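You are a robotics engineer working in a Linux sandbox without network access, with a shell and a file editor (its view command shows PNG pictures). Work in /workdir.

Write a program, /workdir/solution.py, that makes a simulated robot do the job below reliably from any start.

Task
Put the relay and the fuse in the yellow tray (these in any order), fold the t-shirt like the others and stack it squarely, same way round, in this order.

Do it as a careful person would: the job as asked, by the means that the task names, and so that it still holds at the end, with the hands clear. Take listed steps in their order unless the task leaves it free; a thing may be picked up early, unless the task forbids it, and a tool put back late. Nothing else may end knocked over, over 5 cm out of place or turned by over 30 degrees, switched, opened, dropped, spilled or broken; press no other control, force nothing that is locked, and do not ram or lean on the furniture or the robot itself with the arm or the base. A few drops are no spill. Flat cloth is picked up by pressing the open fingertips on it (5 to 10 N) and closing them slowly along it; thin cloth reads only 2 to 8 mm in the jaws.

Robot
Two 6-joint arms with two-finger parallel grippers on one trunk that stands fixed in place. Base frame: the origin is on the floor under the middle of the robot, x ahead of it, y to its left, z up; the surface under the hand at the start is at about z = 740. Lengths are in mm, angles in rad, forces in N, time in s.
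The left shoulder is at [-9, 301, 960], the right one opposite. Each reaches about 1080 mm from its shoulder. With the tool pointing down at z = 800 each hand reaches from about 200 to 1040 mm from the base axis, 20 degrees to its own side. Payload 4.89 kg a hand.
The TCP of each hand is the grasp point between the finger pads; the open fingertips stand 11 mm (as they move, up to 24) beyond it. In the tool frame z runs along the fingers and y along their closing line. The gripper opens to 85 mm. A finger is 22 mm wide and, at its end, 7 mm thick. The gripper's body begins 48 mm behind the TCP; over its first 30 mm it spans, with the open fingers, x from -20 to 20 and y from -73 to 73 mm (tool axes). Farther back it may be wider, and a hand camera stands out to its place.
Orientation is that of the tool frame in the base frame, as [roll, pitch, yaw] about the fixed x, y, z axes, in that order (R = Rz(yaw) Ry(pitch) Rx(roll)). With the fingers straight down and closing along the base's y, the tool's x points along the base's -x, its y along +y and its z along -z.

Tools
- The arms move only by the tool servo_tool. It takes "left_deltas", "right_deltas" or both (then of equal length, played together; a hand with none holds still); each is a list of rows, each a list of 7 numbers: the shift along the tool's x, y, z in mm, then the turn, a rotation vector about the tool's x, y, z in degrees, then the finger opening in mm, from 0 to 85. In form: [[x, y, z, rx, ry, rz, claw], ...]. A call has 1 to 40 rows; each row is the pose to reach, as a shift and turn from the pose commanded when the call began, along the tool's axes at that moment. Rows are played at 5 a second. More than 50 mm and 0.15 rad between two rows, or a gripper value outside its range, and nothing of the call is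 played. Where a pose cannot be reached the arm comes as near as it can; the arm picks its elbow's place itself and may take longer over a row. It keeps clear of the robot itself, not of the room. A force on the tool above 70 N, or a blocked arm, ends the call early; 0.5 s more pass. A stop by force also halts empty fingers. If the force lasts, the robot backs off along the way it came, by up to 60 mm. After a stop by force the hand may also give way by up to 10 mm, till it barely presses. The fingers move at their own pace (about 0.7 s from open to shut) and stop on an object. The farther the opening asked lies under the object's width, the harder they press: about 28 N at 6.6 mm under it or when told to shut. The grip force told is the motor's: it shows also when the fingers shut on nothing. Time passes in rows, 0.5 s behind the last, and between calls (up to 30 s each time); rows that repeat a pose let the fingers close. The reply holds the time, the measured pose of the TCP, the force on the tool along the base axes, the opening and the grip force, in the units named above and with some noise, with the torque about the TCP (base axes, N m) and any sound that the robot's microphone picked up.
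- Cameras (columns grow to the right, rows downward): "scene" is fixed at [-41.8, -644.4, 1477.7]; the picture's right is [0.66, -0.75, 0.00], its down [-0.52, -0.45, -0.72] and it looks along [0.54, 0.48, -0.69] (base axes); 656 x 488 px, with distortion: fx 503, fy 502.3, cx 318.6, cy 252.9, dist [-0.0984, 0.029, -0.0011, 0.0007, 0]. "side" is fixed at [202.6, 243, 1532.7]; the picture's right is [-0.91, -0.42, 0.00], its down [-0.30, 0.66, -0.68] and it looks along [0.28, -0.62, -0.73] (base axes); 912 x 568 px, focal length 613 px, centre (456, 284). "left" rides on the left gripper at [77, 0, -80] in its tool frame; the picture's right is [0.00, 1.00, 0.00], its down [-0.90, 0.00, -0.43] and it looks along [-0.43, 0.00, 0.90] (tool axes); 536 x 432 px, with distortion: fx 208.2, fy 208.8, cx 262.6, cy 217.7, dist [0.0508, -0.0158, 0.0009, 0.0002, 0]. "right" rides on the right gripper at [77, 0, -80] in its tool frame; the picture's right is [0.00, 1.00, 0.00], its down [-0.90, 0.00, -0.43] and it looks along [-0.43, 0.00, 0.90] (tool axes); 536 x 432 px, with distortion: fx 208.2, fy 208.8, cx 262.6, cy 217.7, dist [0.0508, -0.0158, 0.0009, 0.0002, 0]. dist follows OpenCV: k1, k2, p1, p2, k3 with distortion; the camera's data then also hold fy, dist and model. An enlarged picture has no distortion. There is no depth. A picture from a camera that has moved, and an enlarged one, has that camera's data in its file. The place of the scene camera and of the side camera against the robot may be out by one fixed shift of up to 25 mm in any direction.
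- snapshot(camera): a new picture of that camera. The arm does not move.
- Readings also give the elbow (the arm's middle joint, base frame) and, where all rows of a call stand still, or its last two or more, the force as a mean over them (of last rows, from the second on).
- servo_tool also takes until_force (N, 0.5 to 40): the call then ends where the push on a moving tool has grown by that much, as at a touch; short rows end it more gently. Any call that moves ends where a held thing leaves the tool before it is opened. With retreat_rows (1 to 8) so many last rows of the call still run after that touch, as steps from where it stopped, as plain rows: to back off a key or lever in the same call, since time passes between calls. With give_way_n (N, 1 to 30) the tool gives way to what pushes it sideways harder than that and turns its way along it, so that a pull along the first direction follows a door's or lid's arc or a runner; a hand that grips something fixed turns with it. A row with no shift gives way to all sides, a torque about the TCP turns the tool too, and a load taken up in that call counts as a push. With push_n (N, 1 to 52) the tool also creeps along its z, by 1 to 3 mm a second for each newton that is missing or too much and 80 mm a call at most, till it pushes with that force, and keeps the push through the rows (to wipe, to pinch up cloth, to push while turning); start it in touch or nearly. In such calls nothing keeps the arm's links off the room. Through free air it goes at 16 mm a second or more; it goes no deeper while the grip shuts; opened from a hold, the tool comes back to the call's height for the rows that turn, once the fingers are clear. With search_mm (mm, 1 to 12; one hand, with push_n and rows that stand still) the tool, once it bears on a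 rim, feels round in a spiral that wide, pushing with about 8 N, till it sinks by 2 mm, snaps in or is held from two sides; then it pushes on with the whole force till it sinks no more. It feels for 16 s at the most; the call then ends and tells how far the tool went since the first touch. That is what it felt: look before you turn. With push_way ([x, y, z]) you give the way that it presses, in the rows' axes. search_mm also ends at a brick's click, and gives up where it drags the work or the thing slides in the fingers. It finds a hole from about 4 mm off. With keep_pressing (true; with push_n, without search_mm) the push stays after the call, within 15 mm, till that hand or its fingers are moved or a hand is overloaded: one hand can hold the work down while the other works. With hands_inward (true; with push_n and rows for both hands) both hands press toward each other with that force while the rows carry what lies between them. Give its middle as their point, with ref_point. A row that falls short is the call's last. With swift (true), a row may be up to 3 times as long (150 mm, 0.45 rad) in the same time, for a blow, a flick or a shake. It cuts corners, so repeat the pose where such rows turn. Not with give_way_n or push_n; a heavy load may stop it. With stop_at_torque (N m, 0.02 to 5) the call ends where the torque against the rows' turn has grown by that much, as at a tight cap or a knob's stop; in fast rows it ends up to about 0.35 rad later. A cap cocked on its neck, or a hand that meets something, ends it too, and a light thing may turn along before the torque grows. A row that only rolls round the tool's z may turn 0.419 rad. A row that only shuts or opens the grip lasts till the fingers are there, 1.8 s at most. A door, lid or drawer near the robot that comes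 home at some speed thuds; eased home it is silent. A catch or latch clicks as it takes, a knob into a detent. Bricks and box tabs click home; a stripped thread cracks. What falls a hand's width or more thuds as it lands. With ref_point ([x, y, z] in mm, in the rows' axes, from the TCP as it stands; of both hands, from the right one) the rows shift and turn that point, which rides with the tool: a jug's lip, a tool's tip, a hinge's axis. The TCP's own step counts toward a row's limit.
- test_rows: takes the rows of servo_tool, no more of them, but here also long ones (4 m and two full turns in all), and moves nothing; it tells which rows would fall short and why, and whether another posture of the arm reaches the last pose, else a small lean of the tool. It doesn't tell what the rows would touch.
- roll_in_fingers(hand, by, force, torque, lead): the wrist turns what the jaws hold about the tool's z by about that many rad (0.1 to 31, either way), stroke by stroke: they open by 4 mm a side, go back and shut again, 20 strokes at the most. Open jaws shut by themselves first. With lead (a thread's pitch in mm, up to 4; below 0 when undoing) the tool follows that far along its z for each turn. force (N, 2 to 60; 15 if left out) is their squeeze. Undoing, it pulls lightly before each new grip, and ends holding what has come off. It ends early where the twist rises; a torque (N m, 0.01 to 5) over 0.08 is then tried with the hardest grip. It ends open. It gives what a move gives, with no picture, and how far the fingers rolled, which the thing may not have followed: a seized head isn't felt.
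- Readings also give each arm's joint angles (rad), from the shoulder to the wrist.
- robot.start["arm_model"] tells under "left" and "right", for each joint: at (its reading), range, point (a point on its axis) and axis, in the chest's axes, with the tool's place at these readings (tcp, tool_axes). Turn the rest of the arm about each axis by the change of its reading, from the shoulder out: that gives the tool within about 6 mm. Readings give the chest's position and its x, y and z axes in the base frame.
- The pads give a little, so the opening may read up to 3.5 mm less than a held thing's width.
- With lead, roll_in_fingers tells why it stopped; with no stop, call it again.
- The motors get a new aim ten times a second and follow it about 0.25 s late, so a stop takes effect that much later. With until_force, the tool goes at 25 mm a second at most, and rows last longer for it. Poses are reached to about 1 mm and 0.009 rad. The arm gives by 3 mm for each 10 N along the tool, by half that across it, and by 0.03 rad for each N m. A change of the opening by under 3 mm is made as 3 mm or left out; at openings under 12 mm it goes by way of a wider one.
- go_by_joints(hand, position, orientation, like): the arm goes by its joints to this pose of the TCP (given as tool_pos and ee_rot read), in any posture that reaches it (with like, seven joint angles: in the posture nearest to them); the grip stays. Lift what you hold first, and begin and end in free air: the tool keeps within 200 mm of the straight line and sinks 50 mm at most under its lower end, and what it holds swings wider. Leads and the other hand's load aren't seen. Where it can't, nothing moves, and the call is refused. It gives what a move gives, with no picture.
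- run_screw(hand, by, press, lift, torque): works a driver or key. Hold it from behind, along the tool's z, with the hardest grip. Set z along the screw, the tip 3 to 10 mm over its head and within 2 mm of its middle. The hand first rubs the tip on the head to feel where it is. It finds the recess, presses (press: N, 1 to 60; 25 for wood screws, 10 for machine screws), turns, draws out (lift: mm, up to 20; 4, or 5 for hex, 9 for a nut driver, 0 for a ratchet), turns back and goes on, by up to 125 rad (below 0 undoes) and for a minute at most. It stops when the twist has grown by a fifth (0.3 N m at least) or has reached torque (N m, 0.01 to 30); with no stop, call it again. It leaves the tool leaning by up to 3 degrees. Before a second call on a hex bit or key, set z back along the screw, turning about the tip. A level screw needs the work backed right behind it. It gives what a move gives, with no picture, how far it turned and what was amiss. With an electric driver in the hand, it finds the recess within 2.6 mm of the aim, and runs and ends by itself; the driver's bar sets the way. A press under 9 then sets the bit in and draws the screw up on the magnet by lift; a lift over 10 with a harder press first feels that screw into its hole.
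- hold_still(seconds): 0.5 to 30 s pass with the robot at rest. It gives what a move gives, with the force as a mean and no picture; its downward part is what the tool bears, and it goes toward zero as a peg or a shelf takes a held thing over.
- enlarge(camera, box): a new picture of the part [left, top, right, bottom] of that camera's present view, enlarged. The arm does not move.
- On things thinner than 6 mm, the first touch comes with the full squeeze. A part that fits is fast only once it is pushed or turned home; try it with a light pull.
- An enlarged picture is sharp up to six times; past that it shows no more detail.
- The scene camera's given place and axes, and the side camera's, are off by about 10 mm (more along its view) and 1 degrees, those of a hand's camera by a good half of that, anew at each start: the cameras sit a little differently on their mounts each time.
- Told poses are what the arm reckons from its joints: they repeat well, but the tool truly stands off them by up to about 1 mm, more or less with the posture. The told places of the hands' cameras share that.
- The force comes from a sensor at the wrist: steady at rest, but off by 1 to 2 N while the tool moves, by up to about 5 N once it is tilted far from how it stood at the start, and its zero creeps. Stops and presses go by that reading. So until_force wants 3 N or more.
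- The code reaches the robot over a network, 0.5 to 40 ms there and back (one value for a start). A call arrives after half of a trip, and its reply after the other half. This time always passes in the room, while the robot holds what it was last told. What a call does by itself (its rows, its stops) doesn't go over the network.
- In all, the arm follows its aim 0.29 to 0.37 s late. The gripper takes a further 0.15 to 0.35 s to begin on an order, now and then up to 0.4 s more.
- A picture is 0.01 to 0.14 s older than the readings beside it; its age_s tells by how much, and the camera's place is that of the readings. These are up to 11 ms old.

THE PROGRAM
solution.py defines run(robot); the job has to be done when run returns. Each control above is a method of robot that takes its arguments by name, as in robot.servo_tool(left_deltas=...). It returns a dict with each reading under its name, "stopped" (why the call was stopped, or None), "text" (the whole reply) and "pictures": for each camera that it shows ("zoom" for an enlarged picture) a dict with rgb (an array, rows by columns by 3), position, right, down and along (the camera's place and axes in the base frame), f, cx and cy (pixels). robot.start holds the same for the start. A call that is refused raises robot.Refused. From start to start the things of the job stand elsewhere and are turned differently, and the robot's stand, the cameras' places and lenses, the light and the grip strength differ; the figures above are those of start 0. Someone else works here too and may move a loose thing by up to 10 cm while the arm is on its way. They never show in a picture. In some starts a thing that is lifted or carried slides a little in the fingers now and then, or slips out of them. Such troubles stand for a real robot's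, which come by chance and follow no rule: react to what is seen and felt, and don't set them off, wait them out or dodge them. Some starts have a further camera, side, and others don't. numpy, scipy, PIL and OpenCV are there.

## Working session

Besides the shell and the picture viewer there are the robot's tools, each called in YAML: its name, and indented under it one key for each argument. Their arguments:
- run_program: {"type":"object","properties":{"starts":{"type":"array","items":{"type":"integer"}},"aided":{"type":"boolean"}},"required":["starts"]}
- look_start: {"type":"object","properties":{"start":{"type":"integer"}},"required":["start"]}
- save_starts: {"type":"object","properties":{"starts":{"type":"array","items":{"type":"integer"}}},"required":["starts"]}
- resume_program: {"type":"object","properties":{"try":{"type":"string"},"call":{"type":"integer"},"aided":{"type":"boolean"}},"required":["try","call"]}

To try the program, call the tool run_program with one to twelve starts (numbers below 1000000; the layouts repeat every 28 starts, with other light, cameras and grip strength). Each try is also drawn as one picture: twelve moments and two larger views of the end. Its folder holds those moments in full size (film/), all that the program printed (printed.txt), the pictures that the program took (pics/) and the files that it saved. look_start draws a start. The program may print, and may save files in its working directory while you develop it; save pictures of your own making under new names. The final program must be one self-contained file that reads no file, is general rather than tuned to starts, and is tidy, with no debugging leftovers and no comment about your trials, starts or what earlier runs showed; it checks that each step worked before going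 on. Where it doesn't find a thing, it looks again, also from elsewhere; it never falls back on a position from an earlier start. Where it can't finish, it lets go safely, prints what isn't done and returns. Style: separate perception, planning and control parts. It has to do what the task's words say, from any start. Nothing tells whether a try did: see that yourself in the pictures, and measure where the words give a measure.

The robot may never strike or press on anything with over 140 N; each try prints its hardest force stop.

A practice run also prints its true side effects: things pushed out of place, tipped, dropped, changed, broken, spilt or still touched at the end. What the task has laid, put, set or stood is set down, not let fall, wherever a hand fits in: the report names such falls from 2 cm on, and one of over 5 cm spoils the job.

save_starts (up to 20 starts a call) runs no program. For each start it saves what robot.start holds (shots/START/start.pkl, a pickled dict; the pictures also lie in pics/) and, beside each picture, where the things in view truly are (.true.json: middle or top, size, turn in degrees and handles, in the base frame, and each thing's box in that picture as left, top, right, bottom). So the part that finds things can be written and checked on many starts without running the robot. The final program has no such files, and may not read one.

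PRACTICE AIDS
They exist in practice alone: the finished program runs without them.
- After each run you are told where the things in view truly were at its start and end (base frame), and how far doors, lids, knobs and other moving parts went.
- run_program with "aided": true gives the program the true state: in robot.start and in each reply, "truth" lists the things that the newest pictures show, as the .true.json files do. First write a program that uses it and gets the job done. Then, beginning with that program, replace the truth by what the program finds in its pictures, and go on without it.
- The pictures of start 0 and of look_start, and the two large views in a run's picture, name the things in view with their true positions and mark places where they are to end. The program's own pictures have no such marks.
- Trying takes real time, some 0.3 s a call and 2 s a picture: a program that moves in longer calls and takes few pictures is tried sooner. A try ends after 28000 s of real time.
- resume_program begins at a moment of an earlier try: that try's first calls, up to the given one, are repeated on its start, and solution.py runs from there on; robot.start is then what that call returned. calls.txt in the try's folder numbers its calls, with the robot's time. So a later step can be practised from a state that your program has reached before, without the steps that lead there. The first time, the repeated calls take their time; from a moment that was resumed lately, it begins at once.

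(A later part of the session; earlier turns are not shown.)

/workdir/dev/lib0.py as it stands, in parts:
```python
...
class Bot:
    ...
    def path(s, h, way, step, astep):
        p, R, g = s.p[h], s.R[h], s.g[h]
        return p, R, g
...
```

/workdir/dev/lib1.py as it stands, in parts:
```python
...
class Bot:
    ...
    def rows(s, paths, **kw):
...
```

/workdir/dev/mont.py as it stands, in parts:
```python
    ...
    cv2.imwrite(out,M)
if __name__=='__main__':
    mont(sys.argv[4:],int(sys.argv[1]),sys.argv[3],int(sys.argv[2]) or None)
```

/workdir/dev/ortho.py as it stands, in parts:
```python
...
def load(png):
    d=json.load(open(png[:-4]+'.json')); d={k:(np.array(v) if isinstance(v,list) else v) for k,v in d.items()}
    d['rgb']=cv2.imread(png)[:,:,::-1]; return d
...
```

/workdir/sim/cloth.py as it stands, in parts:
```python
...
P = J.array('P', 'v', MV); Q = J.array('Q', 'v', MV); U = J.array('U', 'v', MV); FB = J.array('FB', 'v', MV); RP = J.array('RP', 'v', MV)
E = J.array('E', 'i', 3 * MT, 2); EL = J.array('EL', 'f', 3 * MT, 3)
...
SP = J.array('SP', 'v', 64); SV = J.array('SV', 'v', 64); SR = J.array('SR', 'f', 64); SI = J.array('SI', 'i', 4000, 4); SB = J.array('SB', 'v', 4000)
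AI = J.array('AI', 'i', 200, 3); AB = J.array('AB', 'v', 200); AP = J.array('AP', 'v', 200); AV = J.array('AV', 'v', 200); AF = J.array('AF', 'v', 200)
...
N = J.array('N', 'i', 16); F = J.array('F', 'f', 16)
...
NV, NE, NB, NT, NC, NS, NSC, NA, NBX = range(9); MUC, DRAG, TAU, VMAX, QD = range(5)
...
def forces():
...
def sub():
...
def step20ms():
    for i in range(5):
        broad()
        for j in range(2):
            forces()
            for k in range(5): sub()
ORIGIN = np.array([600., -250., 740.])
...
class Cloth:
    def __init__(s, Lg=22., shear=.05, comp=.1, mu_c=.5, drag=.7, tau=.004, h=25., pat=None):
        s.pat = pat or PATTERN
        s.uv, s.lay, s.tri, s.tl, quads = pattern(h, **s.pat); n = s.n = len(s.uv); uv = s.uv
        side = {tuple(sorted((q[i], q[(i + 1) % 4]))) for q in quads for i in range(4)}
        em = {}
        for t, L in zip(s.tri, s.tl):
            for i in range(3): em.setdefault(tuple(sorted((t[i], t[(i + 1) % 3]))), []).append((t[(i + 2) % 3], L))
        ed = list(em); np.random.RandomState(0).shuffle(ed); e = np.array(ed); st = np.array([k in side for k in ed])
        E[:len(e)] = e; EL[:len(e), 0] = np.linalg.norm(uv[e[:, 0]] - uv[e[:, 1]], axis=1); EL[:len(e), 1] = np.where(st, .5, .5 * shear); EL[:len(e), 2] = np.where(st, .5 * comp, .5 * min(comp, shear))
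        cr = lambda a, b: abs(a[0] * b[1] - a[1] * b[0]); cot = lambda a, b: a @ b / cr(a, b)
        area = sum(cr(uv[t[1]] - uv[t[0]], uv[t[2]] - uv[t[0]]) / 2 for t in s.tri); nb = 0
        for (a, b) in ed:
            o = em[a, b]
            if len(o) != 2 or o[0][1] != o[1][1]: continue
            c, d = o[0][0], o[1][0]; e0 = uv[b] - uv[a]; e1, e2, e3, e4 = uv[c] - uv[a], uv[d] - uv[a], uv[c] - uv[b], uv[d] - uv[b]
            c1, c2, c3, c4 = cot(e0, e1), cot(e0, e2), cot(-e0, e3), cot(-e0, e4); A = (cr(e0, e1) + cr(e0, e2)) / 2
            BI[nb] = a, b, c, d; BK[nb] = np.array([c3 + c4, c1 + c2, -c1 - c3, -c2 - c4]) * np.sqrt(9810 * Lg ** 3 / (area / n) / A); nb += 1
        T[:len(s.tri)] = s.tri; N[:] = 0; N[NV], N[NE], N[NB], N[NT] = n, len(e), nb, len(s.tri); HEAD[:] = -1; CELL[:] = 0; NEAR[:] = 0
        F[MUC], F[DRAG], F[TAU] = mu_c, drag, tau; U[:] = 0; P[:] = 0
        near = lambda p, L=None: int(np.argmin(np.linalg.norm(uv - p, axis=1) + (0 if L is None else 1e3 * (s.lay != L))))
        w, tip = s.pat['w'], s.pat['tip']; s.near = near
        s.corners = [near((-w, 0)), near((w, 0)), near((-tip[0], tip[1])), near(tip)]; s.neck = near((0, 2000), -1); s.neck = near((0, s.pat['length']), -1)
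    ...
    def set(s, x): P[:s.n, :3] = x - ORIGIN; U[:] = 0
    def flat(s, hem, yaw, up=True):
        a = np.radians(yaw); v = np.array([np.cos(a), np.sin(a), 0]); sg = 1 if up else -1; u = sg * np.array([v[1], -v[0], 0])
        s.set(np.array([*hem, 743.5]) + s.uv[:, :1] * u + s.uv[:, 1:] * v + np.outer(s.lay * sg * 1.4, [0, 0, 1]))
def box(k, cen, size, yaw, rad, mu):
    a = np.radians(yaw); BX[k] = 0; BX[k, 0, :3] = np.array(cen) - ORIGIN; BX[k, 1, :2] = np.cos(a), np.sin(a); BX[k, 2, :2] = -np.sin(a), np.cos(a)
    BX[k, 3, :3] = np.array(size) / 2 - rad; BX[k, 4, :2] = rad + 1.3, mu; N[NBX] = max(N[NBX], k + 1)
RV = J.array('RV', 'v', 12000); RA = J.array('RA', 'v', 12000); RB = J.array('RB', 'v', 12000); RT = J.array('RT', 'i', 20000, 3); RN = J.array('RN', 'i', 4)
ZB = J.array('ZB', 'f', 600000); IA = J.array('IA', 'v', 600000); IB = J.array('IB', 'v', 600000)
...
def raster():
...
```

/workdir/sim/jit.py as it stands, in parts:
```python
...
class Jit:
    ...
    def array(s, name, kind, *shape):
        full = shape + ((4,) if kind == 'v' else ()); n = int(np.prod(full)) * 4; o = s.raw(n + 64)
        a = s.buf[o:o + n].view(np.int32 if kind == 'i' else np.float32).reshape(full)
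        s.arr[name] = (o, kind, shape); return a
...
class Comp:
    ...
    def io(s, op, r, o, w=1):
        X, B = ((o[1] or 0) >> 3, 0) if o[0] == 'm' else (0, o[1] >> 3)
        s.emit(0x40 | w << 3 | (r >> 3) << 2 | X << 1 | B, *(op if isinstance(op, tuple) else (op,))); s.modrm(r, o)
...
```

```bash
cd /workdir/sim; cat > world.py <<'E'
"""Stand-in robot + scene for debugging program logic."""
import os, json, glob, pickle, time, numpy as np, cv2
from scipy.spatial.transform import Rotation as Rot
import cloth as C
from cloth import N, F, P, U, ORIGIN
V = lambda *a: np.array(a, float); Z = V(0, 0, 1); SIDE = {'left': 1, 'right': -1}; norm = np.linalg.norm
NEAR = {**dict.fromkeys((6, 15, 20, 24, 25, 26), 190), **dict.fromkeys((0, 1, 5, 22), 240), 4: 290, 18: 290, **dict.fromkeys((7, 8, 10, 16, 19, 23), 390), **dict.fromkeys((14, 17, 27), 440), **dict.fromkeys((2, 11, 12, 13, 21), 490), 9: 540, 3: 590}
def Rz(d): a = np.radians(d); return np.array([[np.cos(a), -np.sin(a), 0], [np.sin(a), np.cos(a), 0], [0, 0, 1]])
def ext(g): return 24 - 13 * (g / 85) ** 2
def arm(h, p, R):
    b = V(60, 420 * SIDE[h], 960); tz = R[:, 2]; W = p - 242 * tz; dd = (W - b)[:2]; rr = norm(dd)
    a = np.arctan2(dd[1], dd[0]) + SIDE[h] * np.arcsin(min(1, 134 / rr)); d = V(np.cos(a), np.sin(a), 0); n = V(-d[1], d[0], 0)
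    u = np.cross(tz, n); s = norm(u); u /= max(s, 1e-9); W1 = W - 100 * u; r, z = (W1 - b) @ d, W1[2] - 960; L = np.hypot(r, z)
    spin = np.degrees(np.arctan2(-R[:, 1] @ u, -R[:, 0] @ u))
    el = np.arctan2(z, r) + np.arccos(np.clip((425 ** 2 + L * L - 392 ** 2) / (850 * L), -1, 1)); E = b + 425 * (np.cos(el) * d + np.sin(el) * Z); i = -SIDE[h] * n
    why = 'too far' if L > 811 else 'too near' if L < 200 or (r < 230 and W1[2] < 900) else 'spin' if abs(spin) > 170 else 'wrist' if s < .2 else 'body' if abs((E + 138 * i)[1]) < 130 and (E + 138 * i)[0] < 30 or abs(E[1]) < 230 and E[0] < -100 else None
    caps = [(b + 138 * i, E + 138 * i, 62), (E + 138 * i, E, 60), (E, W1 - 127 * i, 45), (W1 - 165 * i, W1 - 30 * i, 42), (W1 - 30 * u, W - 30 * u, 42), (W - 25 * tz, p - 85 * tz, 42), (p + R @ V(77, -12, -90), p + R @ V(77, 12, -90), 20)]
    return dict(why=why, L=L, spin=spin, caps=caps, elbow=E, q1=a)
def segdist(a, b, c, d):
    u, v, w = b - a, d - c, a - c; A, B, Cc, D, E = u @ u + 1e-9, u @ v, v @ v + 1e-9, u @ w, v @ w; den = A * Cc - B * B
    s = min(max((B * E - Cc * D) / den, 0), 1) if den > 1e-6 else 0; t = min(max((B * s + E) / Cc, 0), 1); s = min(max((B * t - D) / A, 0), 1)
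    return norm(w + s * u - t * v)
def spheres(g):
    e = ext(g); S = []
    for s in (1, -1): S += [(5, s * (g / 2 + 5), e - 5, 6), (-5, s * (g / 2 + 5), e - 5, 6), (0, s * (g / 2 + 7), e - 18, 8), (0, s * (g / 2 + 9), e - 34, 10), (0, s * (g * .3 + 30), -42, 16)]
    return np.array(S + [(0, 0, -84, 36), (0, 0, -135, 40), (0, 0, -190, 40), (77, 0, -92, 22), (0, 0, -245, 48)])
def boxmesh(c, R, size):
    v = np.array([[x, y, z] for x in (-.5, .5) for y in (-.5, .5) for z in (-.5, .5)]) * size; Q = [(0, 1, 3, 2), (4, 6, 7, 5), (0, 4, 5, 1), (2, 3, 7, 6), (0, 2, 6, 4), (1, 5, 7, 3)]
    vs = np.array([v[i] for q in Q for i in q]) @ R.T + c; ns = np.repeat(np.array([[-1, 0, 0], [1, 0, 0], [0, -1, 0], [0, 1, 0], [0, 0, -1], [0, 0, 1]]), 4, 0) @ R.T
    return vs, ns, np.array([[4 * k, 4 * k + a, 4 * k + a + 1] for k in range(6) for a in (1, 2)])
def cylmesh(a, b, r, n=10, m=4):
    z = (b - a) / norm(b - a); x = np.cross(z, V(.3, .5, .8)); x /= norm(x); y = np.cross(z, x); t = np.arange(n) * 2 * np.pi / n; ring = np.outer(np.cos(t), x) + np.outer(np.sin(t), y)
    vs = [a + 0 * ring] + [a + (b - a) * k / m + r * ring for k in range(m + 1)] + [b + 0 * ring]; ns = [-z + 0 * ring] + [ring] * (m + 1) + [z + 0 * ring]
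    return np.vstack(vs), np.vstack(ns), np.array([t for k in range(m + 2) for i in range(n) for t in ((k * n + i, k * n + (i + 1) % n, k * n + n + i), (k * n + (i + 1) % n, k * n + n + (i + 1) % n, k * n + n + i))])
def gridmesh(c, R, w, l, n=8):
    g = np.array([[x, y, 0] for x in np.linspace(-l / 2, l / 2, n + 1) for y in np.linspace(-w / 2, w / 2, n + 1)]); m = n + 1
    return g @ R.T + c, np.tile(Z, (len(g), 1)), np.array([t for i in range(n) for j in range(n) for t in ((i * m + j, i * m + j + 1, i * m + m + j), (i * m + j + 1, i * m + m + j + 1, i * m + m + j))]), g
class Refused(Exception): pass
class Hand: pass
class World:
    Refused = Refused
    def __init__(s, start, out=None, aided=False, mu=.6, heap=None, top_only=0., **ck):
        s.rng = rng = np.random.RandomState(start); k = start % 28; s.out = out; s.aided = aided; s.t = 0; s.calls = 0; s.notes = []; s.awake_t = 0; s.frames = []; s.next_frame = 0; s.top_only = top_only
        st = pickle.load(open(f'/workdir/shots/{k}/start.pkl', 'rb')); th = {}
        for f in glob.glob(f'/workdir/shots/{k}/pics/*.true.json'):
            for t in json.load(open(f))['things']: th.setdefault(t['name'], {}).update(t)
        lay = json.load(open('/workdir/sim/layouts.json'))[str(k)]; s.near, s.y0, s.pile = lay['near'], lay['y0'], lay['pile']; s.tray = lay['tray']
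        s.things = {n: dict(p=V(*lay[n][:2], 740 + sz[2] / 2), R=Rz(lay[n][2]), size=V(*sz), held=None) for n, sz in (('relay', (28, 22, 36)), ('fuse', (22, 22, 50)))}
        s.c = C.Cloth(**ck); C.box(0, (s.near + 1000, -250, 640), (2000, 3000, 200), 0, 12, mu); C.box(1, (*s.pile[:2], 729), (372, 286, 100), s.pile[2], 12, mu * 1.2)
        C.box(2, (*s.tray[:2], 720), (130, 170, 100), s.tray[2], 10, .4); C.box(3, (s.near + 810, -250, 1200), (200, 3000, 2000), 0, 12, .4)
        s.reels = [(s.near + 610, s.y0 + 30, (225, 225, 225)), (s.near + 580, s.y0 - 900, (190, 30, 30)), (s.near + 560, s.y0 - 990, (50, 50, 55)), (s.near + 650, s.y0 - 1010, (200, 190, 30))]
        for i in (0, 1): C.box(4 + i, (*s.reels[i][:2], 736), (66, 66, 100), 0, 25, .4)
        hp = np.load(f'/workdir/sim/heap{start % 4 if heap is None else heap}.npy') if heap != -1 else None
        if hp is not None: s.c.set(hp @ Rz(rng.uniform(0, 360)).T + V(*lay['heap'], 0))
        s.h = {}; s.quiet = 0; s.att = []
        for n in SIDE:
            h = s.h[n] = Hand(); h.n = n; h.p = V(*st[n + '_tool_pos']); h.R = Rot.from_euler('xyz', st[n + '_ee_rot']).as_matrix(); h.g = h.gc = h.ga = 85.; h.F = V(0, 0, 0); h.cp, h.cR = h.p.copy(), h.R.copy(); h.state = 'open'; h.layers = 0; h.thing = None; h.press = 0
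            h.err = (rng.randn(3) * 2.5, Rot.from_rotvec(rng.randn(3) * .0045).as_matrix())
        s.cams = {n: {a: b for a, b in p.items() if a != 'rgb'} for n, p in st['pictures'].items()}; s.rays = {}; s.clear = 1e9; s.tension = 0; C.BT[:] = 0
        s.texture(); s.start = s.reply(); s.start['pictures'] = {n: s.picture(n, False) for n in s.cams}; s.cpu = time.process_time()
    def note(s, t):
        if not any(n[1][:18] == t[:18] and s.t - n[0] < 3 for n in s.notes): s.notes.append((round(s.t, 1), t))
    def floor(s, p):
        q = Rz(-s.pile[2]) @ (p - V(*s.pile[:2], 0))
        if abs(q[0]) < 186 and abs(q[1]) < 143: return 779.
        q = Rz(-s.tray[2]) @ (p - V(*s.tray[:2], 0))
        if abs(q[0]) < 65 and abs(q[1]) < 85: return 744. if abs(q[0]) < 58 and abs(q[1]) < 78 else 770.
        return 740. if p[0] > s.near else 0.
    def hits(s, o, d, lo, hi):
        x = s.c.x; t = s.c.tri; m = norm(x[t[:, 0]] - o - d * (lo + hi) / 2, axis=1) < 45 + (hi - lo) / 2; t = t[m]; a = x[t[:, 0]]; e1 = x[t[:, 1]] - a; e2 = x[t[:, 2]] - a
        pv = np.cross(d, e2); det = (e1 * pv).sum(1) + 1e-12; tv = o - a; u = (tv * pv).sum(1) / det; qv = np.cross(tv, e1); v = qv @ d / det; k = (e2 * qv).sum(1) / det
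        return [(t[i], V(1 - u[i] - v[i], u[i], v[i]), k[i]) for i in np.argsort(k) if u[i] >= 0 and v[i] >= 0 and u[i] + v[i] <= 1 and lo < k[i] < hi]
    def grasp(s, h):
        if h.state == 'open' and h.gc < 8 and h.g < h.g0 - 1:
            h.state = 'closing'; h.pinched = 0
            for sg in (1, -1):
                tip = h.p + h.R @ V(0, sg * (h.g / 2 + 3), ext(h.g)); gap = tip[2] - 11 * abs(h.R[2, 0]) - s.floor(tip); hs = s.hits(tip, -Z, -14, gap + 16)
                if gap < 3 + 2.2 * len(hs) and hs:
                    if s.rng.rand() < s.top_only: hs = hs[:1]
                    for i, (t, b, k) in enumerate(hs): s.att.append(dict(h=h, t=t, b=b, sg=sg, loc=V(0, sg * (1 + 1.5 * (len(hs) - 1 - i)), -2 - (len(hs) - 1 - i) * 2.6), k=0, p0=b @ s.c.x[t])); h.pinched += 1
        if h.state == 'closing' and h.g < 14:
            h.state = 'shut'; h.layers = 0
            for x in (-7, 7):
                for z in (20, 6, -8):
                    hs = s.hits(h.p + h.R @ V(x, 0, z), h.R[:, 1], -16, 16); h.layers = max(h.layers, len(hs))
                    for i, (t, b, k) in enumerate(hs): s.att.append(dict(h=h, t=t, b=b, sg=0, loc=V(x, (i - (len(hs) - 1) / 2) * 2.6, z), k=0, p0=b @ s.c.x[t]))
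            h.layers = max(h.layers, h.pinched); s.reattach()
        if h.state != 'open' and h.gc > h.g + 1 and h.g > 2 * h.layers + 5: h.state = 'open'; h.layers = 0; s.att = [a for a in s.att if a['h'] is not h]; s.reattach()
        if h.state == 'open' and h.gc >= h.g: h.g0 = h.g
    def reattach(s):
        C.NEAR[:] = 0
        for a in s.att: C.NEAR[a['t']] = 1
    def tick(s, aim):
        dt = .02; s.t += dt; sp = []; old = []
        for n, h in s.h.items():
            S = spheres(h.g); old.append(S[:, :3] @ h.R.T + h.p); p, R, g = aim[n]; k = dt / .12
            h.cp += (p - h.cp) * k; h.R = h.R @ Rot.from_rotvec(Rot.from_matrix(h.R.T @ R).as_rotvec() * k).as_matrix(); h.gc = g
            low = 0. if h.state != 'shut' else 2. * h.layers
            for t in s.things.values():
                q = h.R.T @ (t['p'] - h.cp)
                if t['held'] is h or (t['held'] is None and abs(q[0]) < 18 and abs(q[1]) < h.g / 2 and -15 < q[2] < ext(h.g) + t['size'][2] / 2 - 5 and h.g > 15):
                    w = 22. if t['size'][2] > 40 else abs(h.R[:, 1] @ t['R']) @ t['size']; w = min(w, 28); low = max(low, w - 1)
                    if t['held'] is None and h.g <= w and g < w: t['held'] = h; q[1] = 0; t['loc'] = (q, h.R.T @ t['R']); h.thing = t
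                    if t['held'] is h:
                        t['p'] = h.p + h.R @ t['loc'][0]; t['R'] = h.R @ t['loc'][1]
                        if h.g > w + 1:
                            t['held'] = h.thing = None; z = s.floor(t['p']) + t['size'][2] / 2
                            if t['p'][2] - z > 10: s.note(f'DROP {t["p"][2] - z:.0f}')
                            t['p'][2] = z
            h.g += np.clip(max(g, low) - h.g, -2.4, 2.4); S = spheres(h.g); pen = 0
            if h.cp[2] < 900:
                for x in (-11, 11):
                    for y in (-1, 1): tip = h.cp + h.R @ V(x, y * (h.g / 2 + 3), ext(h.g)); pen = max(pen, s.floor(tip) - tip[2])
                if h.thing: q = h.cp + h.R @ h.thing['loc'][0]; pen = max(pen, s.floor(q) + h.thing['size'][2] / 2 - q[2])
            h.press = pen / .3; h.p = h.cp + Z * pen; sp.append(S[:, :3] @ h.R.T + h.p)
            if h.press > 40: s.note(f'PRESS {n} {h.press:.0f}')
            if h.thing is None: s.grasp(h)
        old = np.vstack(old); sp = np.vstack(sp); x = P[:s.c.n, :3]; moved = abs(sp - old).max(1) > .004; lo, hi = x.min(0) + ORIGIN - 50, x.max(0) + ORIGIN + 50
        m = moved & (sp > lo).all(1) & (sp < hi).all(1); rad = np.tile(spheres(0)[:, 3], 2)
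        if s.att or (m.any() and (norm(x[None] + ORIGIN - sp[m][:, None], axis=2).min(1) < rad[m] + 14).any()): s.quiet = 0
        if s.quiet < 15:
            s.awake_t += dt; N[C.NS] = len(sp); C.SP[:len(sp), :3] = old - ORIGIN; C.SV[:len(sp), :3] = (sp - old) / dt; C.SR[:len(sp)] = rad; N[C.NA] = n = min(len(s.att), 200)
            for i, a in enumerate(s.att[:n]):
                h = a['h']; loc = a['loc'] + (V(0, a['sg'] * max(h.g - 2 * h.layers, 0) / 2, ext(h.g)) if a['sg'] else 0); tg = h.p + h.R @ loc
                if a['k'] == 0: a['off'] = a['p0'] - tg; a['at'] = a['p0']
                a['k'] += 1; tg = tg + a['off'] * max(0, 1 - a['k'] / 8); C.AI[i] = a['t']; C.AB[i, :3] = a['b']; C.AP[i, :3] = a['at'] - ORIGIN; C.AV[i, :3] = (tg - a['at']) / dt; a['at'] = tg
            C.AF[:n] = 0; C.step20ms(); s.quiet = s.quiet + 1 if np.percentile(norm(U[:s.c.n], axis=1), 98) < 3 else 0
            for h in s.h.values():
                h.F = .8 * h.F - .2 * sum((C.AF[i, :3] for i, a in enumerate(s.att[:n]) if a['h'] is h), V(0, 0, 0)) * (.15 / s.c.n) / C.DT ** 2 / 50 / 1000
                if norm(h.F) > 20: s.note(f'TENSION {norm(h.F):.0f}')
            if C.BT[2:].any(): s.note('cloth on ' + ('tray' if C.BT[2] else 'wall' if C.BT[3] else 'reel')); C.BT[:] = 0
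        if round(s.t / dt) % 10 == 0: s.check()
        if s.out and s.t >= s.next_frame and s.quiet < 15: s.frames.append(s.film()); s.next_frame = s.t + s.film_dt
    film_dt = 1.5
    def bodies(s, h): return arm(h.n, h.p, h.R)['caps'] + [(h.p + h.R @ V(0, y * (h.g * .3 + 30), -45), h.p + h.R @ V(0, y * (h.g / 2 + 4), ext(h.g) - 12), 13) for y in (-1, 1)]
    def check(s):
        a, b = (s.bodies(h) for h in s.h.values())
        d = min((segdist(p[0], p[1], q[0], q[1]) - p[2] - q[2], i, j) for i, p in enumerate(a) for j, q in enumerate(b) if norm(p[1] - q[1]) < 700) if norm(s.h['left'].p - s.h['right'].p) < 690 else (999,); s.clear = min(s.clear, d[0])
        if d[0] < 15: s.note(f'ARMS CLOSE {d[0]:.0f} {d[1:]}')
        for n, caps in (('left', a), ('right', b)):
            for i, (p, q, r) in enumerate(caps):
                for e in (p, q):
                    if i < 7 and e[2] - r < s.floor(e) + 12: s.note(f'LOW {n} part {i} {e[2] - r:.0f}')
                    if e[0] + r > s.near + 690: s.note(f'WALL {n} part {i}')
    def reply(s, stopped=None, text=''):
        o = dict(clock=round(s.t, 1), stopped=stopped, text=text)
        for n, h in s.h.items():
            o.update({n + '_tool_pos': h.p.round(1).tolist(), n + '_ee_rot': Rot.from_matrix(h.R).as_euler('xyz').round(3).tolist(), n + '_contact_force': (h.F + Z * h.press + s.rng.randn(3) * .3).round(1).tolist(), n + '_moment': [0., 0., 0.], n + '_finger_gap': round(h.g, 1), n + '_grip_force': 20. if h.g > h.gc + .5 or h.gc < 1 else 0., n + '_elbow': arm(n, h.p, h.R)['elbow'].tolist()})
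        if s.aided: o['truth'] = s.truth()
        return o
    def truth(s):
        x = s.c.x; return [dict(name='orange t-shirt', centre=x.mean(0).round().tolist(), top_z=x[:, 2].max(), own_corners=x[s.c.corners].round().tolist(), neck=x[s.c.neck].round().tolist()), dict(name='yellow tray', centre=[*s.tray[:2], 755], yaw=s.tray[2])] + [dict(name=n, centre=t['p'].tolist(), yaw=np.degrees(np.arctan2(t['R'][1, 0], t['R'][0, 0]))) for n, t in s.things.items()]
    def aim(s): return {n: (h.ap if hasattr(h, 'ap') else h.cp.copy(), h.aR if hasattr(h, 'aR') else h.R, h.ga) for n, h in s.h.items()}
    def idle(s, t):
        a = s.aim()
        for _ in range(int(round(t / .02))): s.tick(a)
    def enter(s): s.calls += 1; s.idle(min(time.process_time() - s.cpu, 30) + .02)
    def leave(s, o): s.cpu = time.process_time(); return o
    def hold_still(s, seconds): s.enter(); s.idle(seconds + .5); return s.leave(s.reply())
    def test_rows(s, **k): return dict(text='every row is in reach')
    def servo_tool(s, left_deltas=None, right_deltas=None, swift=False, until_force=None, push_n=None, retreat_rows=0):
        s.enter(); a0 = s.aim(); rows = {n: np.array(d, float) for n, d in (('left', left_deltas), ('right', right_deltas)) if d is not None}; m = {len(d) for d in rows.values()}
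        if len(m) != 1 or not 1 <= min(m) <= 40: raise Refused('rows')
        way = [a0]; text = ''; k = 3 if swift else 1
        for i in range(min(m)):
            w = dict(a0)
            for n, d in rows.items():
                p, R, _ = a0[n]; w[n] = (p + R @ d[i, :3], R @ Rot.from_rotvec(d[i, 3:6], degrees=True).as_matrix(), d[i, 6]); rv = Rot.from_matrix(way[-1][n][1].T @ w[n][1]).as_rotvec()
                if norm(w[n][0] - way[-1][n][0]) > 50 * k or norm(rv) > .15 * k or not 0 <= d[i, 6] <= 85: raise Refused(f'step {n} {i} {norm(w[n][0] - way[-1][n][0])} {norm(rv)}')
                why = arm(n, *w[n][:2])['why']
                if why and not text: text = f'{n} hand out of reach: {why}'; s.note(f'SHORT {n} {why} {w[n][0].round()}'); good = i
            way.append(w)
        if text: way = way[:good + 1]
        f0 = {n: h.F + Z * h.press for n, h in s.h.items()}; stopped = None; q = [a0] * 9
        for a, b in zip(way, way[1:] + [way[-1]]):
            dur = .2 if a is not b else .5
            if until_force: dur = max(dur, max(norm(a[n][0] - b[n][0]) for n in a) / 25)
            if a is not b and all(norm(a[n][0] - b[n][0]) < .01 for n in a): dur = max(dur, min(1.8, max(abs(s.h[n].g - b[n][2]) / 120 + .6 * (abs(a[n][2] - b[n][2]) > 1) for n in a)))
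            st = int(round(dur / .02)); rv = {n: Rot.from_matrix(a[n][1].T @ b[n][1]).as_rotvec() for n in a}
            for j in range(1, st + 1):
                t = j / st; q.append({n: (a[n][0] + t * (b[n][0] - a[n][0]), a[n][1] @ Rot.from_rotvec(t * rv[n]).as_matrix(), b[n][2]) for n in a}); s.tick(q.pop(0))
                df = max(norm(h.F + Z * h.press - f0[n]) for n, h in s.h.items() if n in rows)
                if df > 70 or (until_force and df > until_force): stopped = 'force'; break
            if stopped: break
        for n, h in s.h.items(): h.ap, h.aR, h.ga = (h.p.copy(), h.R.copy(), q[0][n][2]) if stopped else way[-1][n]
        if stopped: s.idle(.5)
        return s.leave(s.reply(stopped, text))
    def texture(s):
        p = s.c.pat; s.tex = []
        for L in (0, 1):
            im = np.ones((760, 900), 'f4'); u = np.linspace(-1, 1, 40); pts = lambda a: np.round(np.array(a) * 16 + (450 * 16, 20 * 16)).astype('i4')
            cv2.polylines(im, [pts(np.c_[u * (p['neck'] + 18), p['length'] - (p['drop'][L] + 18) * np.sqrt(1 - u * u) ** 1.3])], False, .7, 3, cv2.LINE_8, 4)
            cv2.polylines(im, [pts([(-p['w'], 22), (p['w'], 22)])] + [pts([(g * p['w'], p['pit']), (g * p['w'], p['shoulder'])]) for g in (1, -1)], False, .8, 2, cv2.LINE_8, 4); s.tex.append(im)
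        s.tex = np.hstack(s.tex)
    def meshes(s, skip=None):
        M = []; add = lambda m, col: M.append((m[0], m[1], m[2], np.tile(V(*col), (len(m[0]), 1)), 0))
        x = s.c.x
        for L in (1, -1):
            t = s.c.tri[s.c.tl == L]; fn = np.cross(x[t[:, 1]] - x[t[:, 0]], x[t[:, 2]] - x[t[:, 0]]); vn = np.stack([np.bincount(t.ravel(), np.repeat(fn[:, k], 3), len(x)) for k in range(3)], 1)
            M.append((x, vn / (norm(vn, axis=1)[:, None] + 1e-9), t, np.c_[s.c.uv + (450 + 900 * (L < 0), 20), np.zeros(len(x))], 1))
        R = Rz(s.pile[2]); add(boxmesh(V(*s.pile[:2], 749) + R @ V(-8, 12, 0), Rz(s.pile[2] + 2), V(372, 286, 18)), (190, 92, 42)); add(boxmesh(V(*s.pile[:2], 769), R, V(372, 286, 19)), (150, 70, 30))
        g = gridmesh(V(*s.pile[:2], 779), R, 286, 372); M.append((*g[:3], np.c_[450 - g[3][:, 1], 20 + s.c.pat['length'] - 186 + g[3][:, 0], g[3][:, 2]], 1))
        R = Rz(s.tray[2]); c = V(*s.tray[:2], 0); add(boxmesh(c + Z * 742, R, V(130, 170, 4)), (240, 205, 50))
        for g in (1, -1): add(boxmesh(c + R @ V(g * 62.5, 0, 755), R, V(5, 170, 30)), (235, 195, 30)); add(boxmesh(c + R @ V(0, g * 82.5, 755), R, V(130, 5, 30)), (235, 195, 30))
        for x, y, col in s.reels: add(cylmesh(V(x, y, 740), V(x, y, 782), 29, m=1), col); add(cylmesh(V(x, y, 782), V(x, y, 786), 36, m=1), (60, 60, 65))
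        t = s.things['relay']; add(boxmesh(t['p'], t['R'], t['size']), (175, 25, 35)); add(boxmesh(t['p'] + t['R'][:, 2] * 18, t['R'], V(20, 14, 1)), (230, 230, 230))
        t = s.things['fuse']; z = t['R'][:, 2]; add(cylmesh(t['p'] - 25 * z, t['p'] + 12 * z, 11, m=1), (228, 228, 222)); add(cylmesh(t['p'] + 12 * z, t['p'] + 25 * z, 6, m=1), (200, 200, 200))
        for n, h in s.h.items():
            for i, (a, b, r) in enumerate(arm(n, h.p, h.R)['caps']):
                if not (n == skip and i == 6): add(cylmesh(a, b + (h.R[:, 2] * 37 if i == 5 else 0), r - 5, m=6), (205, 205, 205) if i in (0, 2) else (55, 55, 58))
            for y in (1, -1):
                add(boxmesh(h.p + h.R @ V(0, y * (h.g / 2 + 3.5), ext(h.g) - 19), h.R, V(22, 7, 38)), (45, 45, 45)); add(cylmesh(h.p + h.R @ V(0, y * (h.g / 2 + 8), ext(h.g) - 38), h.p + h.R @ V(0, y * (h.g * .25 + 35), -62), 13, m=2), (40, 40, 40))
        return M
    def render(s, cam, W, H, skip=None):
        pos, B = cam['position'], np.array([cam['right'], cam['down'], cam['along']]); f, fy = cam['f'], cam.get('fy', cam['f']); dist = np.array(cam.get('dist', np.zeros(5)), float); key = (W, H, f, cam['cx'])
        if key not in s.rays:
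            px = np.stack(np.meshgrid(np.arange(W), np.arange(H)), -1).astype('f4'); r = cv2.undistortPoints(px.reshape(-1, 1, 2), np.array([[f, 0, cam['cx']], [0, fy, cam['cy']], [0, 0, 1]]), dist).reshape(H, W, 2); s.rays[key] = np.dstack([r, np.ones((H, W), 'f4')])
        d = s.rays[key] @ B.astype('f4'); tt = (740 - pos[2]) / np.minimum(d[..., 2], -1e-4); X, Y = pos[0] + tt * d[..., 0], pos[1] + tt * d[..., 1]; tw = (s.near + 710 - pos[0]) / np.maximum(d[..., 0], 1e-4)
        idx = np.where(tw < tt, 0, np.where(X < s.near, 1, np.where(Y > s.y0 + 90, 2, np.where(Y < s.y0 - 1110, 3, 4)))); idx[(idx == 1) & (d[..., 2] > -.1)] = 0
        img = np.array([(200, 198, 190), (90, 88, 82), (225, 205, 160), (185, 135, 75), (108, 145, 185)], 'f4')[idx]; C.ZB[:W * H] = (1 / np.where(idx == 1, 3000, np.minimum(np.minimum(tt, tw), 3000))).ravel(); C.IA[:W * H, 3] = -1
        n = m = 0
        for v, vn, t, a, kind in s.meshes(skip):
            q = (v - pos) @ B.T; z = np.maximum(q[:, 2], 1); x, y = q[:, 0] / z, q[:, 1] / z; r2 = np.minimum(x * x + y * y, 3.2); k = 1 + dist[0] * r2 + dist[1] * r2 * r2; e = n + len(v)
            C.RV[n:e, 0] = cam['cx'] + f * (x * k + 2 * dist[2] * x * y + dist[3] * (r2 + 2 * x * x)); C.RV[n:e, 1] = cam['cy'] + fy * (y * k + dist[2] * (r2 + 2 * y * y) + 2 * dist[3] * x * y); C.RV[n:e, 2] = np.where(q[:, 2] > 8, 1 / z, -1)
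            C.RA[n:e, :3] = vn; C.RA[n:e, 3] = kind; C.RB[n:e, :3] = a; C.RT[m:m + len(t)] = t + n; n = e; m += len(t)
        C.RN[:3] = m, W, H; C.raster(); A = C.IA[:W * H].reshape(H, W, 4); Bf = C.IB[:W * H].reshape(H, W, 4); z = 1 / C.ZB[:W * H].reshape(H, W); hit = A[..., 3] > -.5; cl = A[..., 3] > .5
        tex = cv2.remap(s.tex, np.ascontiguousarray(Bf[..., 0]), np.ascontiguousarray(Bf[..., 1]), cv2.INTER_LINEAR, borderMode=cv2.BORDER_REPLICATE)
        img[hit] = Bf[hit, :3]; img[cl] = tex[cl, None] * np.array((222, 118, 60), 'f4'); nn = A[hit, :3]; nn = nn * -np.sign((nn * d[hit]).sum(1))[:, None]; img[hit] *= (.72 + .3 * (nn @ V(-.35, .2, .91)))[:, None]
        ao = sum(np.clip((z - cv2.erode(z, np.ones((k, k)))) / (z / f * k) - .8, 0, 1) * (z - cv2.erode(z, np.ones((k, k))) < 90) for k in (3, 7, 13)); img *= (1 - .14 * cv2.blur(ao.astype('f4'), (2, 2)))[..., None]
        return np.clip(cv2.GaussianBlur(img, (0, 0), .6), 0, 255).astype('u1')
    def camera(s, n):
        c = dict(s.cams[n]); true = c
        if n in s.h:
            h = s.h[n]; B = np.array([[0, 1, 0], [-.9026, 0, -.4305], [-.4305, 0, .9026]]) @ h.R.T; c.update(position=h.p + h.R @ V(77, 0, -80), right=B[0], down=B[1], along=B[2]); B = h.err[1] @ B
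            true = dict(c, position=c['position'] + h.R @ h.err[0], right=B[0], down=B[1], along=B[2])
        c['age_s'] = .05; return c, {k: np.array(v) if isinstance(v, list) else v for k, v in true.items()}
    def save(s, name, c):
        if s.out: cv2.imwrite(f'{s.out}/pics/{s.calls:03d}_{name}.png', c['rgb'][..., ::-1]); json.dump({k: np.array(v).tolist() for k, v in c.items() if k != 'rgb'}, open(f'{s.out}/pics/{s.calls:03d}_{name}.json', 'w'))
        return c
    def picture(s, n, save=True):
        c, true = s.camera(n); c['rgb'] = s.render(true, *{'scene': (656, 488), 'side': (912, 568)}.get(n, (536, 432)), n); return s.save(n, c) if save else c
    def snapshot(s, camera):
        s.enter()
        if camera not in s.cams: raise Refused('camera')
        return s.leave(dict(pictures={camera: s.picture(camera)}, truth=s.truth() if s.aided else None, text=''))
    def enlarge(s, camera, box):
        s.enter(); c, true = s.camera(camera); k = min(536 / (box[2] - box[0]), 434 / (box[3] - box[1]))
        for x in (c, true): x.pop('dist', None); x.pop('fy', None); x.update(f=s.cams[camera]['f'] * k, cx=268 + (s.cams[camera]['cx'] - (box[0] + box[2]) / 2) * k, cy=217 + (s.cams[camera]['cy'] - (box[1] + box[3]) / 2) * k)
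        c['rgb'] = s.render(true, 536, 434, camera); return s.leave(dict(pictures={'zoom': s.save('zoom', c)}, truth=s.truth() if s.aided else None, text=''))
    def view(s, eye, at, f, W, H, up=Z):
        a = (at - eye) / norm(at - eye); r = np.cross(a, up); r /= norm(r); return s.render(dict(position=eye, right=r, down=np.cross(a, r), along=a, f=f, cx=W / 2, cy=H / 2), W, H)
    def film(s):
        c = V(s.near + 330, s.y0 - 500, 740); hi = s.c.x[:, 2].max() > 1050
        im = s.view(c + V(370, 1250, 800), c + V(0, 0, 420), 340, 300, 260) if hi else s.view(c + V(350, 0, 950), c + V(-20, 0, 0), 285, 300, 260, V(-1, 0, 0))
        cv2.putText(im, f'{s.t:.1f} #{s.calls}', (3, 12), 0, .42, (0, 0, 0), 1); return im
    def verdict(s):
        q = (s.c.x - V(*s.pile[:2], 779)) @ Rz(s.pile[2]); lo, hi = q.min(0), q.max(0); e = np.r_[hi[0] - 186, -186 - lo[0], hi[1] - 143, -143 - lo[1]]
        m = np.zeros((400, 400), 'u1'); [cv2.fillConvexPoly(m, t, 1) for t in np.round(q[s.c.tri, :2] / 2 + 200).astype('i4')]; rect = cv2.minAreaRect(q[:, :2].astype('f4'))
        fr = s.c.near((0, s.c.pat['length'] - 150), 1); bk = s.c.near((0, s.c.pat['length'] - 150), -1); up = q[fr, 2] > q[bk, 2]; fill = m.sum() * 4 / (rect[1][0] * rect[1][1])
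        tray = [bool(abs(Rz(-s.tray[2]) @ (t['p'] - V(*s.tray[:2], 0)))[:2].max() < 70) for t in s.things.values()]
        ok = abs(e).max() <= 25 and abs(e[0] + e[1]) <= 25 and abs(e[2] + e[3]) <= 25 and up and q[s.c.neck, 0] > 120 and abs(q[s.c.neck, 1]) < 30 and fill > .88
        return dict(ok=bool(ok), edges=e.round().tolist(), top=round(hi[2]), fill=round(fill, 2), front=bool(up), neck=q[s.c.neck, :2].round().tolist(), tray=tray, t=round(s.t), awake=round(s.awake_t), clear=round(s.clear))
E
cat > mklay.py <<'E'
import json,glob,numpy as np
from world import NEAR
L={}
for k in range(28):
    th={}
    for f in glob.glob(f'/workdir/shots/{k}/pics/*.true.json'):
        for t in json.load(open(f))['things']: th.setdefault(t['name'],{}).update(t)
    tr=th['yellow tray']; y0=th['wire reel']['centre'][1]-30 if 'wire reel' in th else tr['centre'][1]; r=np.random.RandomState(k); n=NEAR[k]
    g=lambda s:[*th[s]['centre'][:2],th[s]['yaw']] if s in th else [n+80,y0-100-60*len(s),0]
    L[k]=dict(near=n,y0=y0,tray=g('yellow tray'),relay=g('relay'),fuse=g('fuse'),heap=th['orange t-shirt']['centre'][:2],pile=[n+r.uniform(220,280),y0-r.uniform(800,900),r.uniform(-18,7)])
    print(k,n,y0,'wire reel' in th,'tray',np.subtract(L[k]['tray'],[n,y0,0]),'heap',np.subtract(L[k]['heap'],[n,y0]))
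json.dump(L,open('layouts.json','w'))
E
cat > mkheap.py <<'E'
from cloth import *
import cloth as C
for seed in range(4):
    c=Cloth(Lg=32); box(0,(600,-250,640),(3000,3000,200),0,10,.6); r=np.random.RandomState(seed); c.flat((300,-250),0)
    v=c.near((r.uniform(-200,200),r.uniform(50,550)),1); N[NA]=1; AI[0]=v; AB[0]=(1,0,0,0); AP[0]=P[v]
    for tg,n in (((0,0,720),120),((0,0,720),100),((30,20,450),40),((-40,10,250),40),((20,-30,110),40)):
        AV[0,:3]=(np.array(tg)-AP[0,:3])/(n*.02)
        for i in range(n): step20ms()
    N[NA]=0
    for i in range(100): step20ms()
    x=c.x; x[:,:2]-=x[:,:2].mean(0); np.save(f'heap{seed}.npy',x); print(np.ptp(x,axis=0),F[VMAX])
E
cat > run.py <<'E'
"""run.py prog.py starts [k=v ...]"""
import sys, os, runpy, shutil, traceback, time, io, contextlib, multiprocessing as mp
os.environ['OPENBLAS_NUM_THREADS'] = os.environ['OMP_NUM_THREADS'] = '1'
sys.path.insert(0, '/workdir/sim')
import numpy as np, cv2; cv2.setNumThreads(1)
import world
def one(a):
    prog, st, kw = a; kw = dict(kw); out = f"/tmp/{kw.pop('tag', 's')}/{st}"; shutil.rmtree(out, True); os.makedirs(out + '/pics'); os.chdir(out); t = time.time()
    world.World.film_dt = kw.pop('film', 1.5); init = kw.pop('init', None); kw.setdefault('Lg', 32)
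    w = world.World(st, out, **kw); buf = io.StringIO(); err = ''
    with contextlib.redirect_stdout(buf):
        try:
            g = runpy.run_path(prog, {'WORLD': w}); g[init or 'run'](w)
        except Exception: err = traceback.format_exc()[-700:]
    open('printed.txt', 'w').write(buf.getvalue() + err); w.frames.append(w.film()); fr = w.frames
    for p in range(0, len(fr), 30):
        f = fr[p:p + 30]; f += [f[0] * 0] * (-len(f) % 6); cv2.imwrite(f'film{p // 30}.jpg', np.vstack([np.hstack(f[i:i + 6]) for i in range(0, len(f), 6)])[..., ::-1])
    c = np.array([*w.c.x.mean(0)[:2], 760]); cv2.imwrite('end.png', w.view(c + [-150, 0, 330], c, 190, 400, 400, np.array([1., 0, 0]))[..., ::-1]); np.save('x.npy', w.c.x)
    return f"{st}: {w.verdict()} real {time.time() - t:.0f} {w.notes[:6]} {err}"
if __name__ == '__main__':
    starts = [x for a in sys.argv[2].split(',') for x in (range(int(a.split('-')[0]), int(a.split('-')[1]) + 1) if '-' in a else [int(a)])]
    def val(v):
        try: return eval(v, {'__builtins__': {}})
        except Exception: return v
    kw = {a.split('=')[0]: val(a.split('=')[1]) for a in sys.argv[3:]}; prog = f'/tmp/prog{os.getpid()}.py'; shutil.copy(sys.argv[1], prog)
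    with mp.Pool(2, maxtasksperchild=1) as p:
        for r in p.imap(one, [(prog, s, kw) for s in starts]): print(r.replace("'", ''), flush=True)
E
python3 mklay.py; time python3 mkheap.py
```

```text
0 240 -45.0 True tray [300.   0. -90.] heap [ 293. -484.]
1 240 -45.0 False tray [300.   0. -90.] heap [ 322. -502.]
2 490 205.0 False tray [300.   0. -90.] heap [ 395. -404.]
[314.45336914 412.6214447  127.66319931] 21797.07
[341.66210938 323.70120239 154.80831051] 19544.654
[442.85922241 325.23527527 119.82832241] 15693.632
[314.45336914 412.6214447  127.66319931] 21797.07Traceback (most recent call last):
  File "/workdir/sim/mklay.py", line 8, in <module>
    tr=th['yellow tray']; y0=th['wire reel']['centre'][1]-30 if 'wire reel' in th else tr['centre'][1]; r=np.random.RandomState(k); n=NEAR[k]
                                                                                       ~~^^^^^^^^^^
KeyError: 'centre'

real	0m11.289s
user	0m11.341s
sys	0m0.019s
```

```bash
cd /workdir/sim; python3 - <<'E'
s=open('cloth.py').read()
s=s.replace("""        for j in range(2):
            forces()
            for k in range(5): sub()""","""        for j in range(5):
            forces()
            for k in range(2): sub()""")
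s=s.replace("/ (area / n) / A); nb += 1","/ (area / n) / A); BK[nb] *= min(1, 290 / np.linalg.norm(BK[nb])); nb += 1").replace("tau=.004","tau=.0015")
open('cloth.py','w').write(s)
s=open('mklay.py').read()
s=s.replace("    tr=th['yellow tray'];","    th['yellow tray'].setdefault('centre',th['yellow tray'].get('top')); tr=th['yellow tray'];")
open('mklay.py','w').write(s)
E
python3 mklay.py; time python3 mkheap.py
```

```text
0 240 -45.0 True tray [300.   0. -90.] heap [ 293. -484.]
1 240 -45.0 False tray [300.   0. -90.] heap [ 322. -502.]
2 490 205.0 False tray [300.   0. -90.] heap [ 395. -404.]
3 590 255.0 False tray [300.   0. -90.] heap [ 366. -353.]
4 290 185.0 False tray [191.   0.  95.] heap [ 321. -356.]
5 240 224.0 False tray [176.   0.  46.] heap [ 378. -292.]
6 190 205.0 True tray [300.   0. -90.] heap [ 380. -439.]
7 390 205.0 False tray [300.   0. -90.] heap [ 364. -440.]
8 390 429.0 False tray [160.   0.  88.] heap [ 356. -336.]
9 540 166.0 False tray [205.   0.   6.] heap [ 286. -393.]
10 390 -195.0 False tray [300.   0. -90.] heap [ 362. -417.]
11 490 -195.0 False tray [300.   0. -90.] heap [ 370. -494.]
12 490 255.0 False tray [300.   0. -90.] heap [ 388. -429.]
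13 490 403.0 False tray [ 117.    0. -173.] heap [ 350. -557.]
14 440 292.0 False tray [116.   0. -61.] heap [ 393. -429.]
15 190 105.0 True tray [300.   0. -90.] heap [ 303. -450.]
16 390 205.0 True tray [300.   0. -90.] heap [ 326. -386.]
17 440 255.0 False tray [300.   0. -90.] heap [ 287. -425.]
18 290 205.0 True tray [300.   0. -90.] heap [ 397. -455.]
19 390 305.0 False tray [300.   0. -90.] heap [ 389. -479.]
20 190 205.0 True tray [300.   0. -90.] heap [ 340. -390.]
21 490 205.0 False tray [300.   0. -90.] heap [ 359. -366.]
22 240 255.0 True tray [300.   0. -90.] heap [ 350. -368.]
23 390 205.0 False tray [300.   0. -90.] heap [ 307. -425.]
24 190 205.0 True tray [300.   0. -90.] heap [ 398. -486.]
25 190 105.0 True tray [300.   0. -90.] heap [ 327. -377.]
26 190 305.0 True tray [300.   0. -90.] heap [ 371. -434.]
27 440 179.0 False tray [140.   0.  -5.] heap [ 358. -406.]
[331.97088623 348.81969452 183.2446661 ] 33.310642
[324.75726318 362.88050842 183.84343612] 10.662898
[306.56047058 381.66136169 117.1743381 ] 36.292034
[331.97088623 348.81969452 183.2446661 ] 33.310642
real	0m9.549s
user	0m9.477s
sys	0m0.032s
```

```bash
cd /workdir; python3 - <<'E'
import pickle,numpy as np
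S=[pickle.load(open(f'shots/{k}/start.pkl','rb')) for k in range(28)]
print(S[0].keys()); print(S[0]['arm_model']['right'])
print({tuple(np.round(s['chest position'])) for s in S})
print(np.array([[*s['left_tool_pos'],*s['right_tool_pos']] for s in S]).round().astype(int).tolist())
print(S[0]['text'][-400:])
E
grep -h "gap" runs/006_start*/log.txt | grep -E "down|grip:" | sed 's/L \[.*gf 0.[0-9] R/R/' | cut -c1-140; ls runs/004_start0/pics/*.png | xargs -n1 basename | tr '\n' ' '
```

```text
dict_keys(['stopped', 'text', 'clock', 'left_tool_pos', 'left_ee_rot', 'left_contact_force', 'left_moment', 'left_finger_gap', 'left_grip_force', 'left_joint angles', 'left_elbow', 'right_tool_pos', 'right_ee_rot', 'right_contact_force', 'right_moment', 'right_finger_gap', 'right_grip_force', 'right_joint angles', 'right_elbow', 'chest position', 'chest axes', 'pictures', 'arm_model'])
{'at': [-0.60982, -0.10961, 0.0, 1.73974, 1.63223, 1.56992, -0.60964], 'range': [[-2.96706, 2.96706], [-1.65806, 1.95477], [0.0, 0.0], [0.03491, 2.86234], [-1.15192, 4.76475], [-2.96706, 2.96706], [-3.05433, 3.05433]], 'point': [[60.0, -420.0, 0.0], [139.0, -306.9, 0.0], [139.0, -306.9, 0.0], [25.9, -387.7, 422.4], [346.7, -611.7, 399.2], [419.4, -507.6, 399.2], [501.6, -564.9, 299.4]], 'axis': [[0.0, 0.0, 1.0], [0.5727, 0.8198, 0.0], [0.0, 0.0, 0.0], [0.5727, 0.8198, 0.0], [-0.5727, -0.8198, 0.0], [-0.8198, 0.5727, -0.0021], [0.0022, -0.0005, -1.0]], 'slides': [False, False, False, False, False, False, False], 'tcp': [501.9, -565.0, 157.4], 'tool_axes': [[-1.0, 0.0001, -0.0022], [0.0001, 1.0, -0.0005], [0.0022, -0.0005, -1.0]]}
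{(np.float64(-0.0), np.float64(0.0), np.float64(960.0))}
[[560, -25, 1050, 502, -565, 1117], [383, -62, 1113, 480, -558, 1068], [638, 226, 1049, 556, -229, 1064], [506, 244, 1079, 567, -197, 1069], [546, 124, 1056, 604, -276, 1097], [546, 517, 1119, 551, -104, 1058], [530, 181, 1099, 519, -213, 1116], [591, 174, 1121, 672, -291, 1043], [514, 581, 1062, 474, 24, 1105], [597, 214, 1060, 630, -242, 1038], [472, -50, 1111, 432, -557, 1077], [469, -73, 1048, 499, -524, 1020], [648, 323, 1036, 638, -259, 1074], [565, 285, 1021, 539, -152, 1068], [680, 237, 1048, 616, -215, 1035], [635, 132, 1042, 614, -402, 1076], [715, 296, 1018, 625, -314, 1036], [601, 253, 1121, 664, -253, 1064], [626, 283, 1099, 539, -269, 1059], [633, 495, 1062, 548, -119, 1101], [600, 312, 1086, 535, -168, 1107], [510, 232, 1084, 537, -294, 1030], [635, 249, 1089, 545, -132, 1115], [506, 242, 1020, 621, -192, 1054], [652, 241, 1045, 538, -156, 1125], [590, 118, 1108, 652, -378, 1045], [604, 406, 1083, 554, -86, 1082], [573, 194, 1035, 629, -308, 1029]]

right_tool_pos: [502.0, -564.6, 1117.3]
right_ee_rot: [-3.142, 0.002, 3.142]
right_contact_force: [0.0, 0.0, 0.0]
right_moment: [0.0, 0.0, 0.0]
right_finger_gap: 85.3
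right_grip_force: 0.0
right_joint angles: [-0.609, -0.11, 0.0, 1.74, 1.632, 1.571, -0.609]
right_elbow: [26.0, -388.0, 1382.0]
chest position: [-0.1, 0.1, 960.0]
chest axes: [[1.0, 0.0004, 0.0], [-0.0004, 1.0, 0.0], [0.0, 0.0, 1.0]]
[3 t=4.8 real=61] down: R [720, -219, 849] F[0.2, 0.7, 0.5] gap 60.1 gf 0.4
[4 t=7.4 real=151] grip: R [720, -218, 849] F[0.0, 0.4, 0.6] gap 4.4 gf 24.5
[3 t=3.0 real=27] down: R [568, -159, 850] F[-1.3, -0.1, 0.2] gap 60.0 gf 0.1
[4 t=5.8 real=120] grip: R [568, -159, 849] F[-0.6, -0.2, 0.7] gap 4.0 gf 27.3
[3 t=3.3 real=35] down: R [452, -134, 763] F[-1.8, -0.6, 7.4] gap 60.3 gf 2.4
[4 t=6.0 real=124] grip: R [453, -133, 768] F[0.0, -1.0, 16.7] gap 8.0 gf 17.9
[3 t=3.2 real=42] down: R [620, -392, 763] F[-2.0, 0.5, 11.0] gap 61.2 gf 2.6
[4 t=8.8 real=321] grip: R [621, -391, 768] F[-1.2, 2.1, 20.7] gap 7.6 gf 5.4
[3 t=3.1 real=42] down: R [564, -349, 762] F[-1.9, 1.2, 9.6] gap 61.7 gf 3.1
[4 t=5.3 real=131] grip: R [566, -348, 768] F[0.4, 5.1, 22.7] gap 6.9 gf 12.9
[3 t=3.5 real=36] down: R [624, -284, 763] F[-0.5, -1.3, 9.8] gap 61.6 gf 2.8
[4 t=6.8 real=131] grip: R [625, -284, 768] F[2.3, -1.6, 18.9] gap 8.1 gf 21.9
000_left.png 000_right.png 000_scene.png 000_side.png 002_left.png 003_right.png 004_zoom.png 005_zoom.png 007_left.png 008_right.png 
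```

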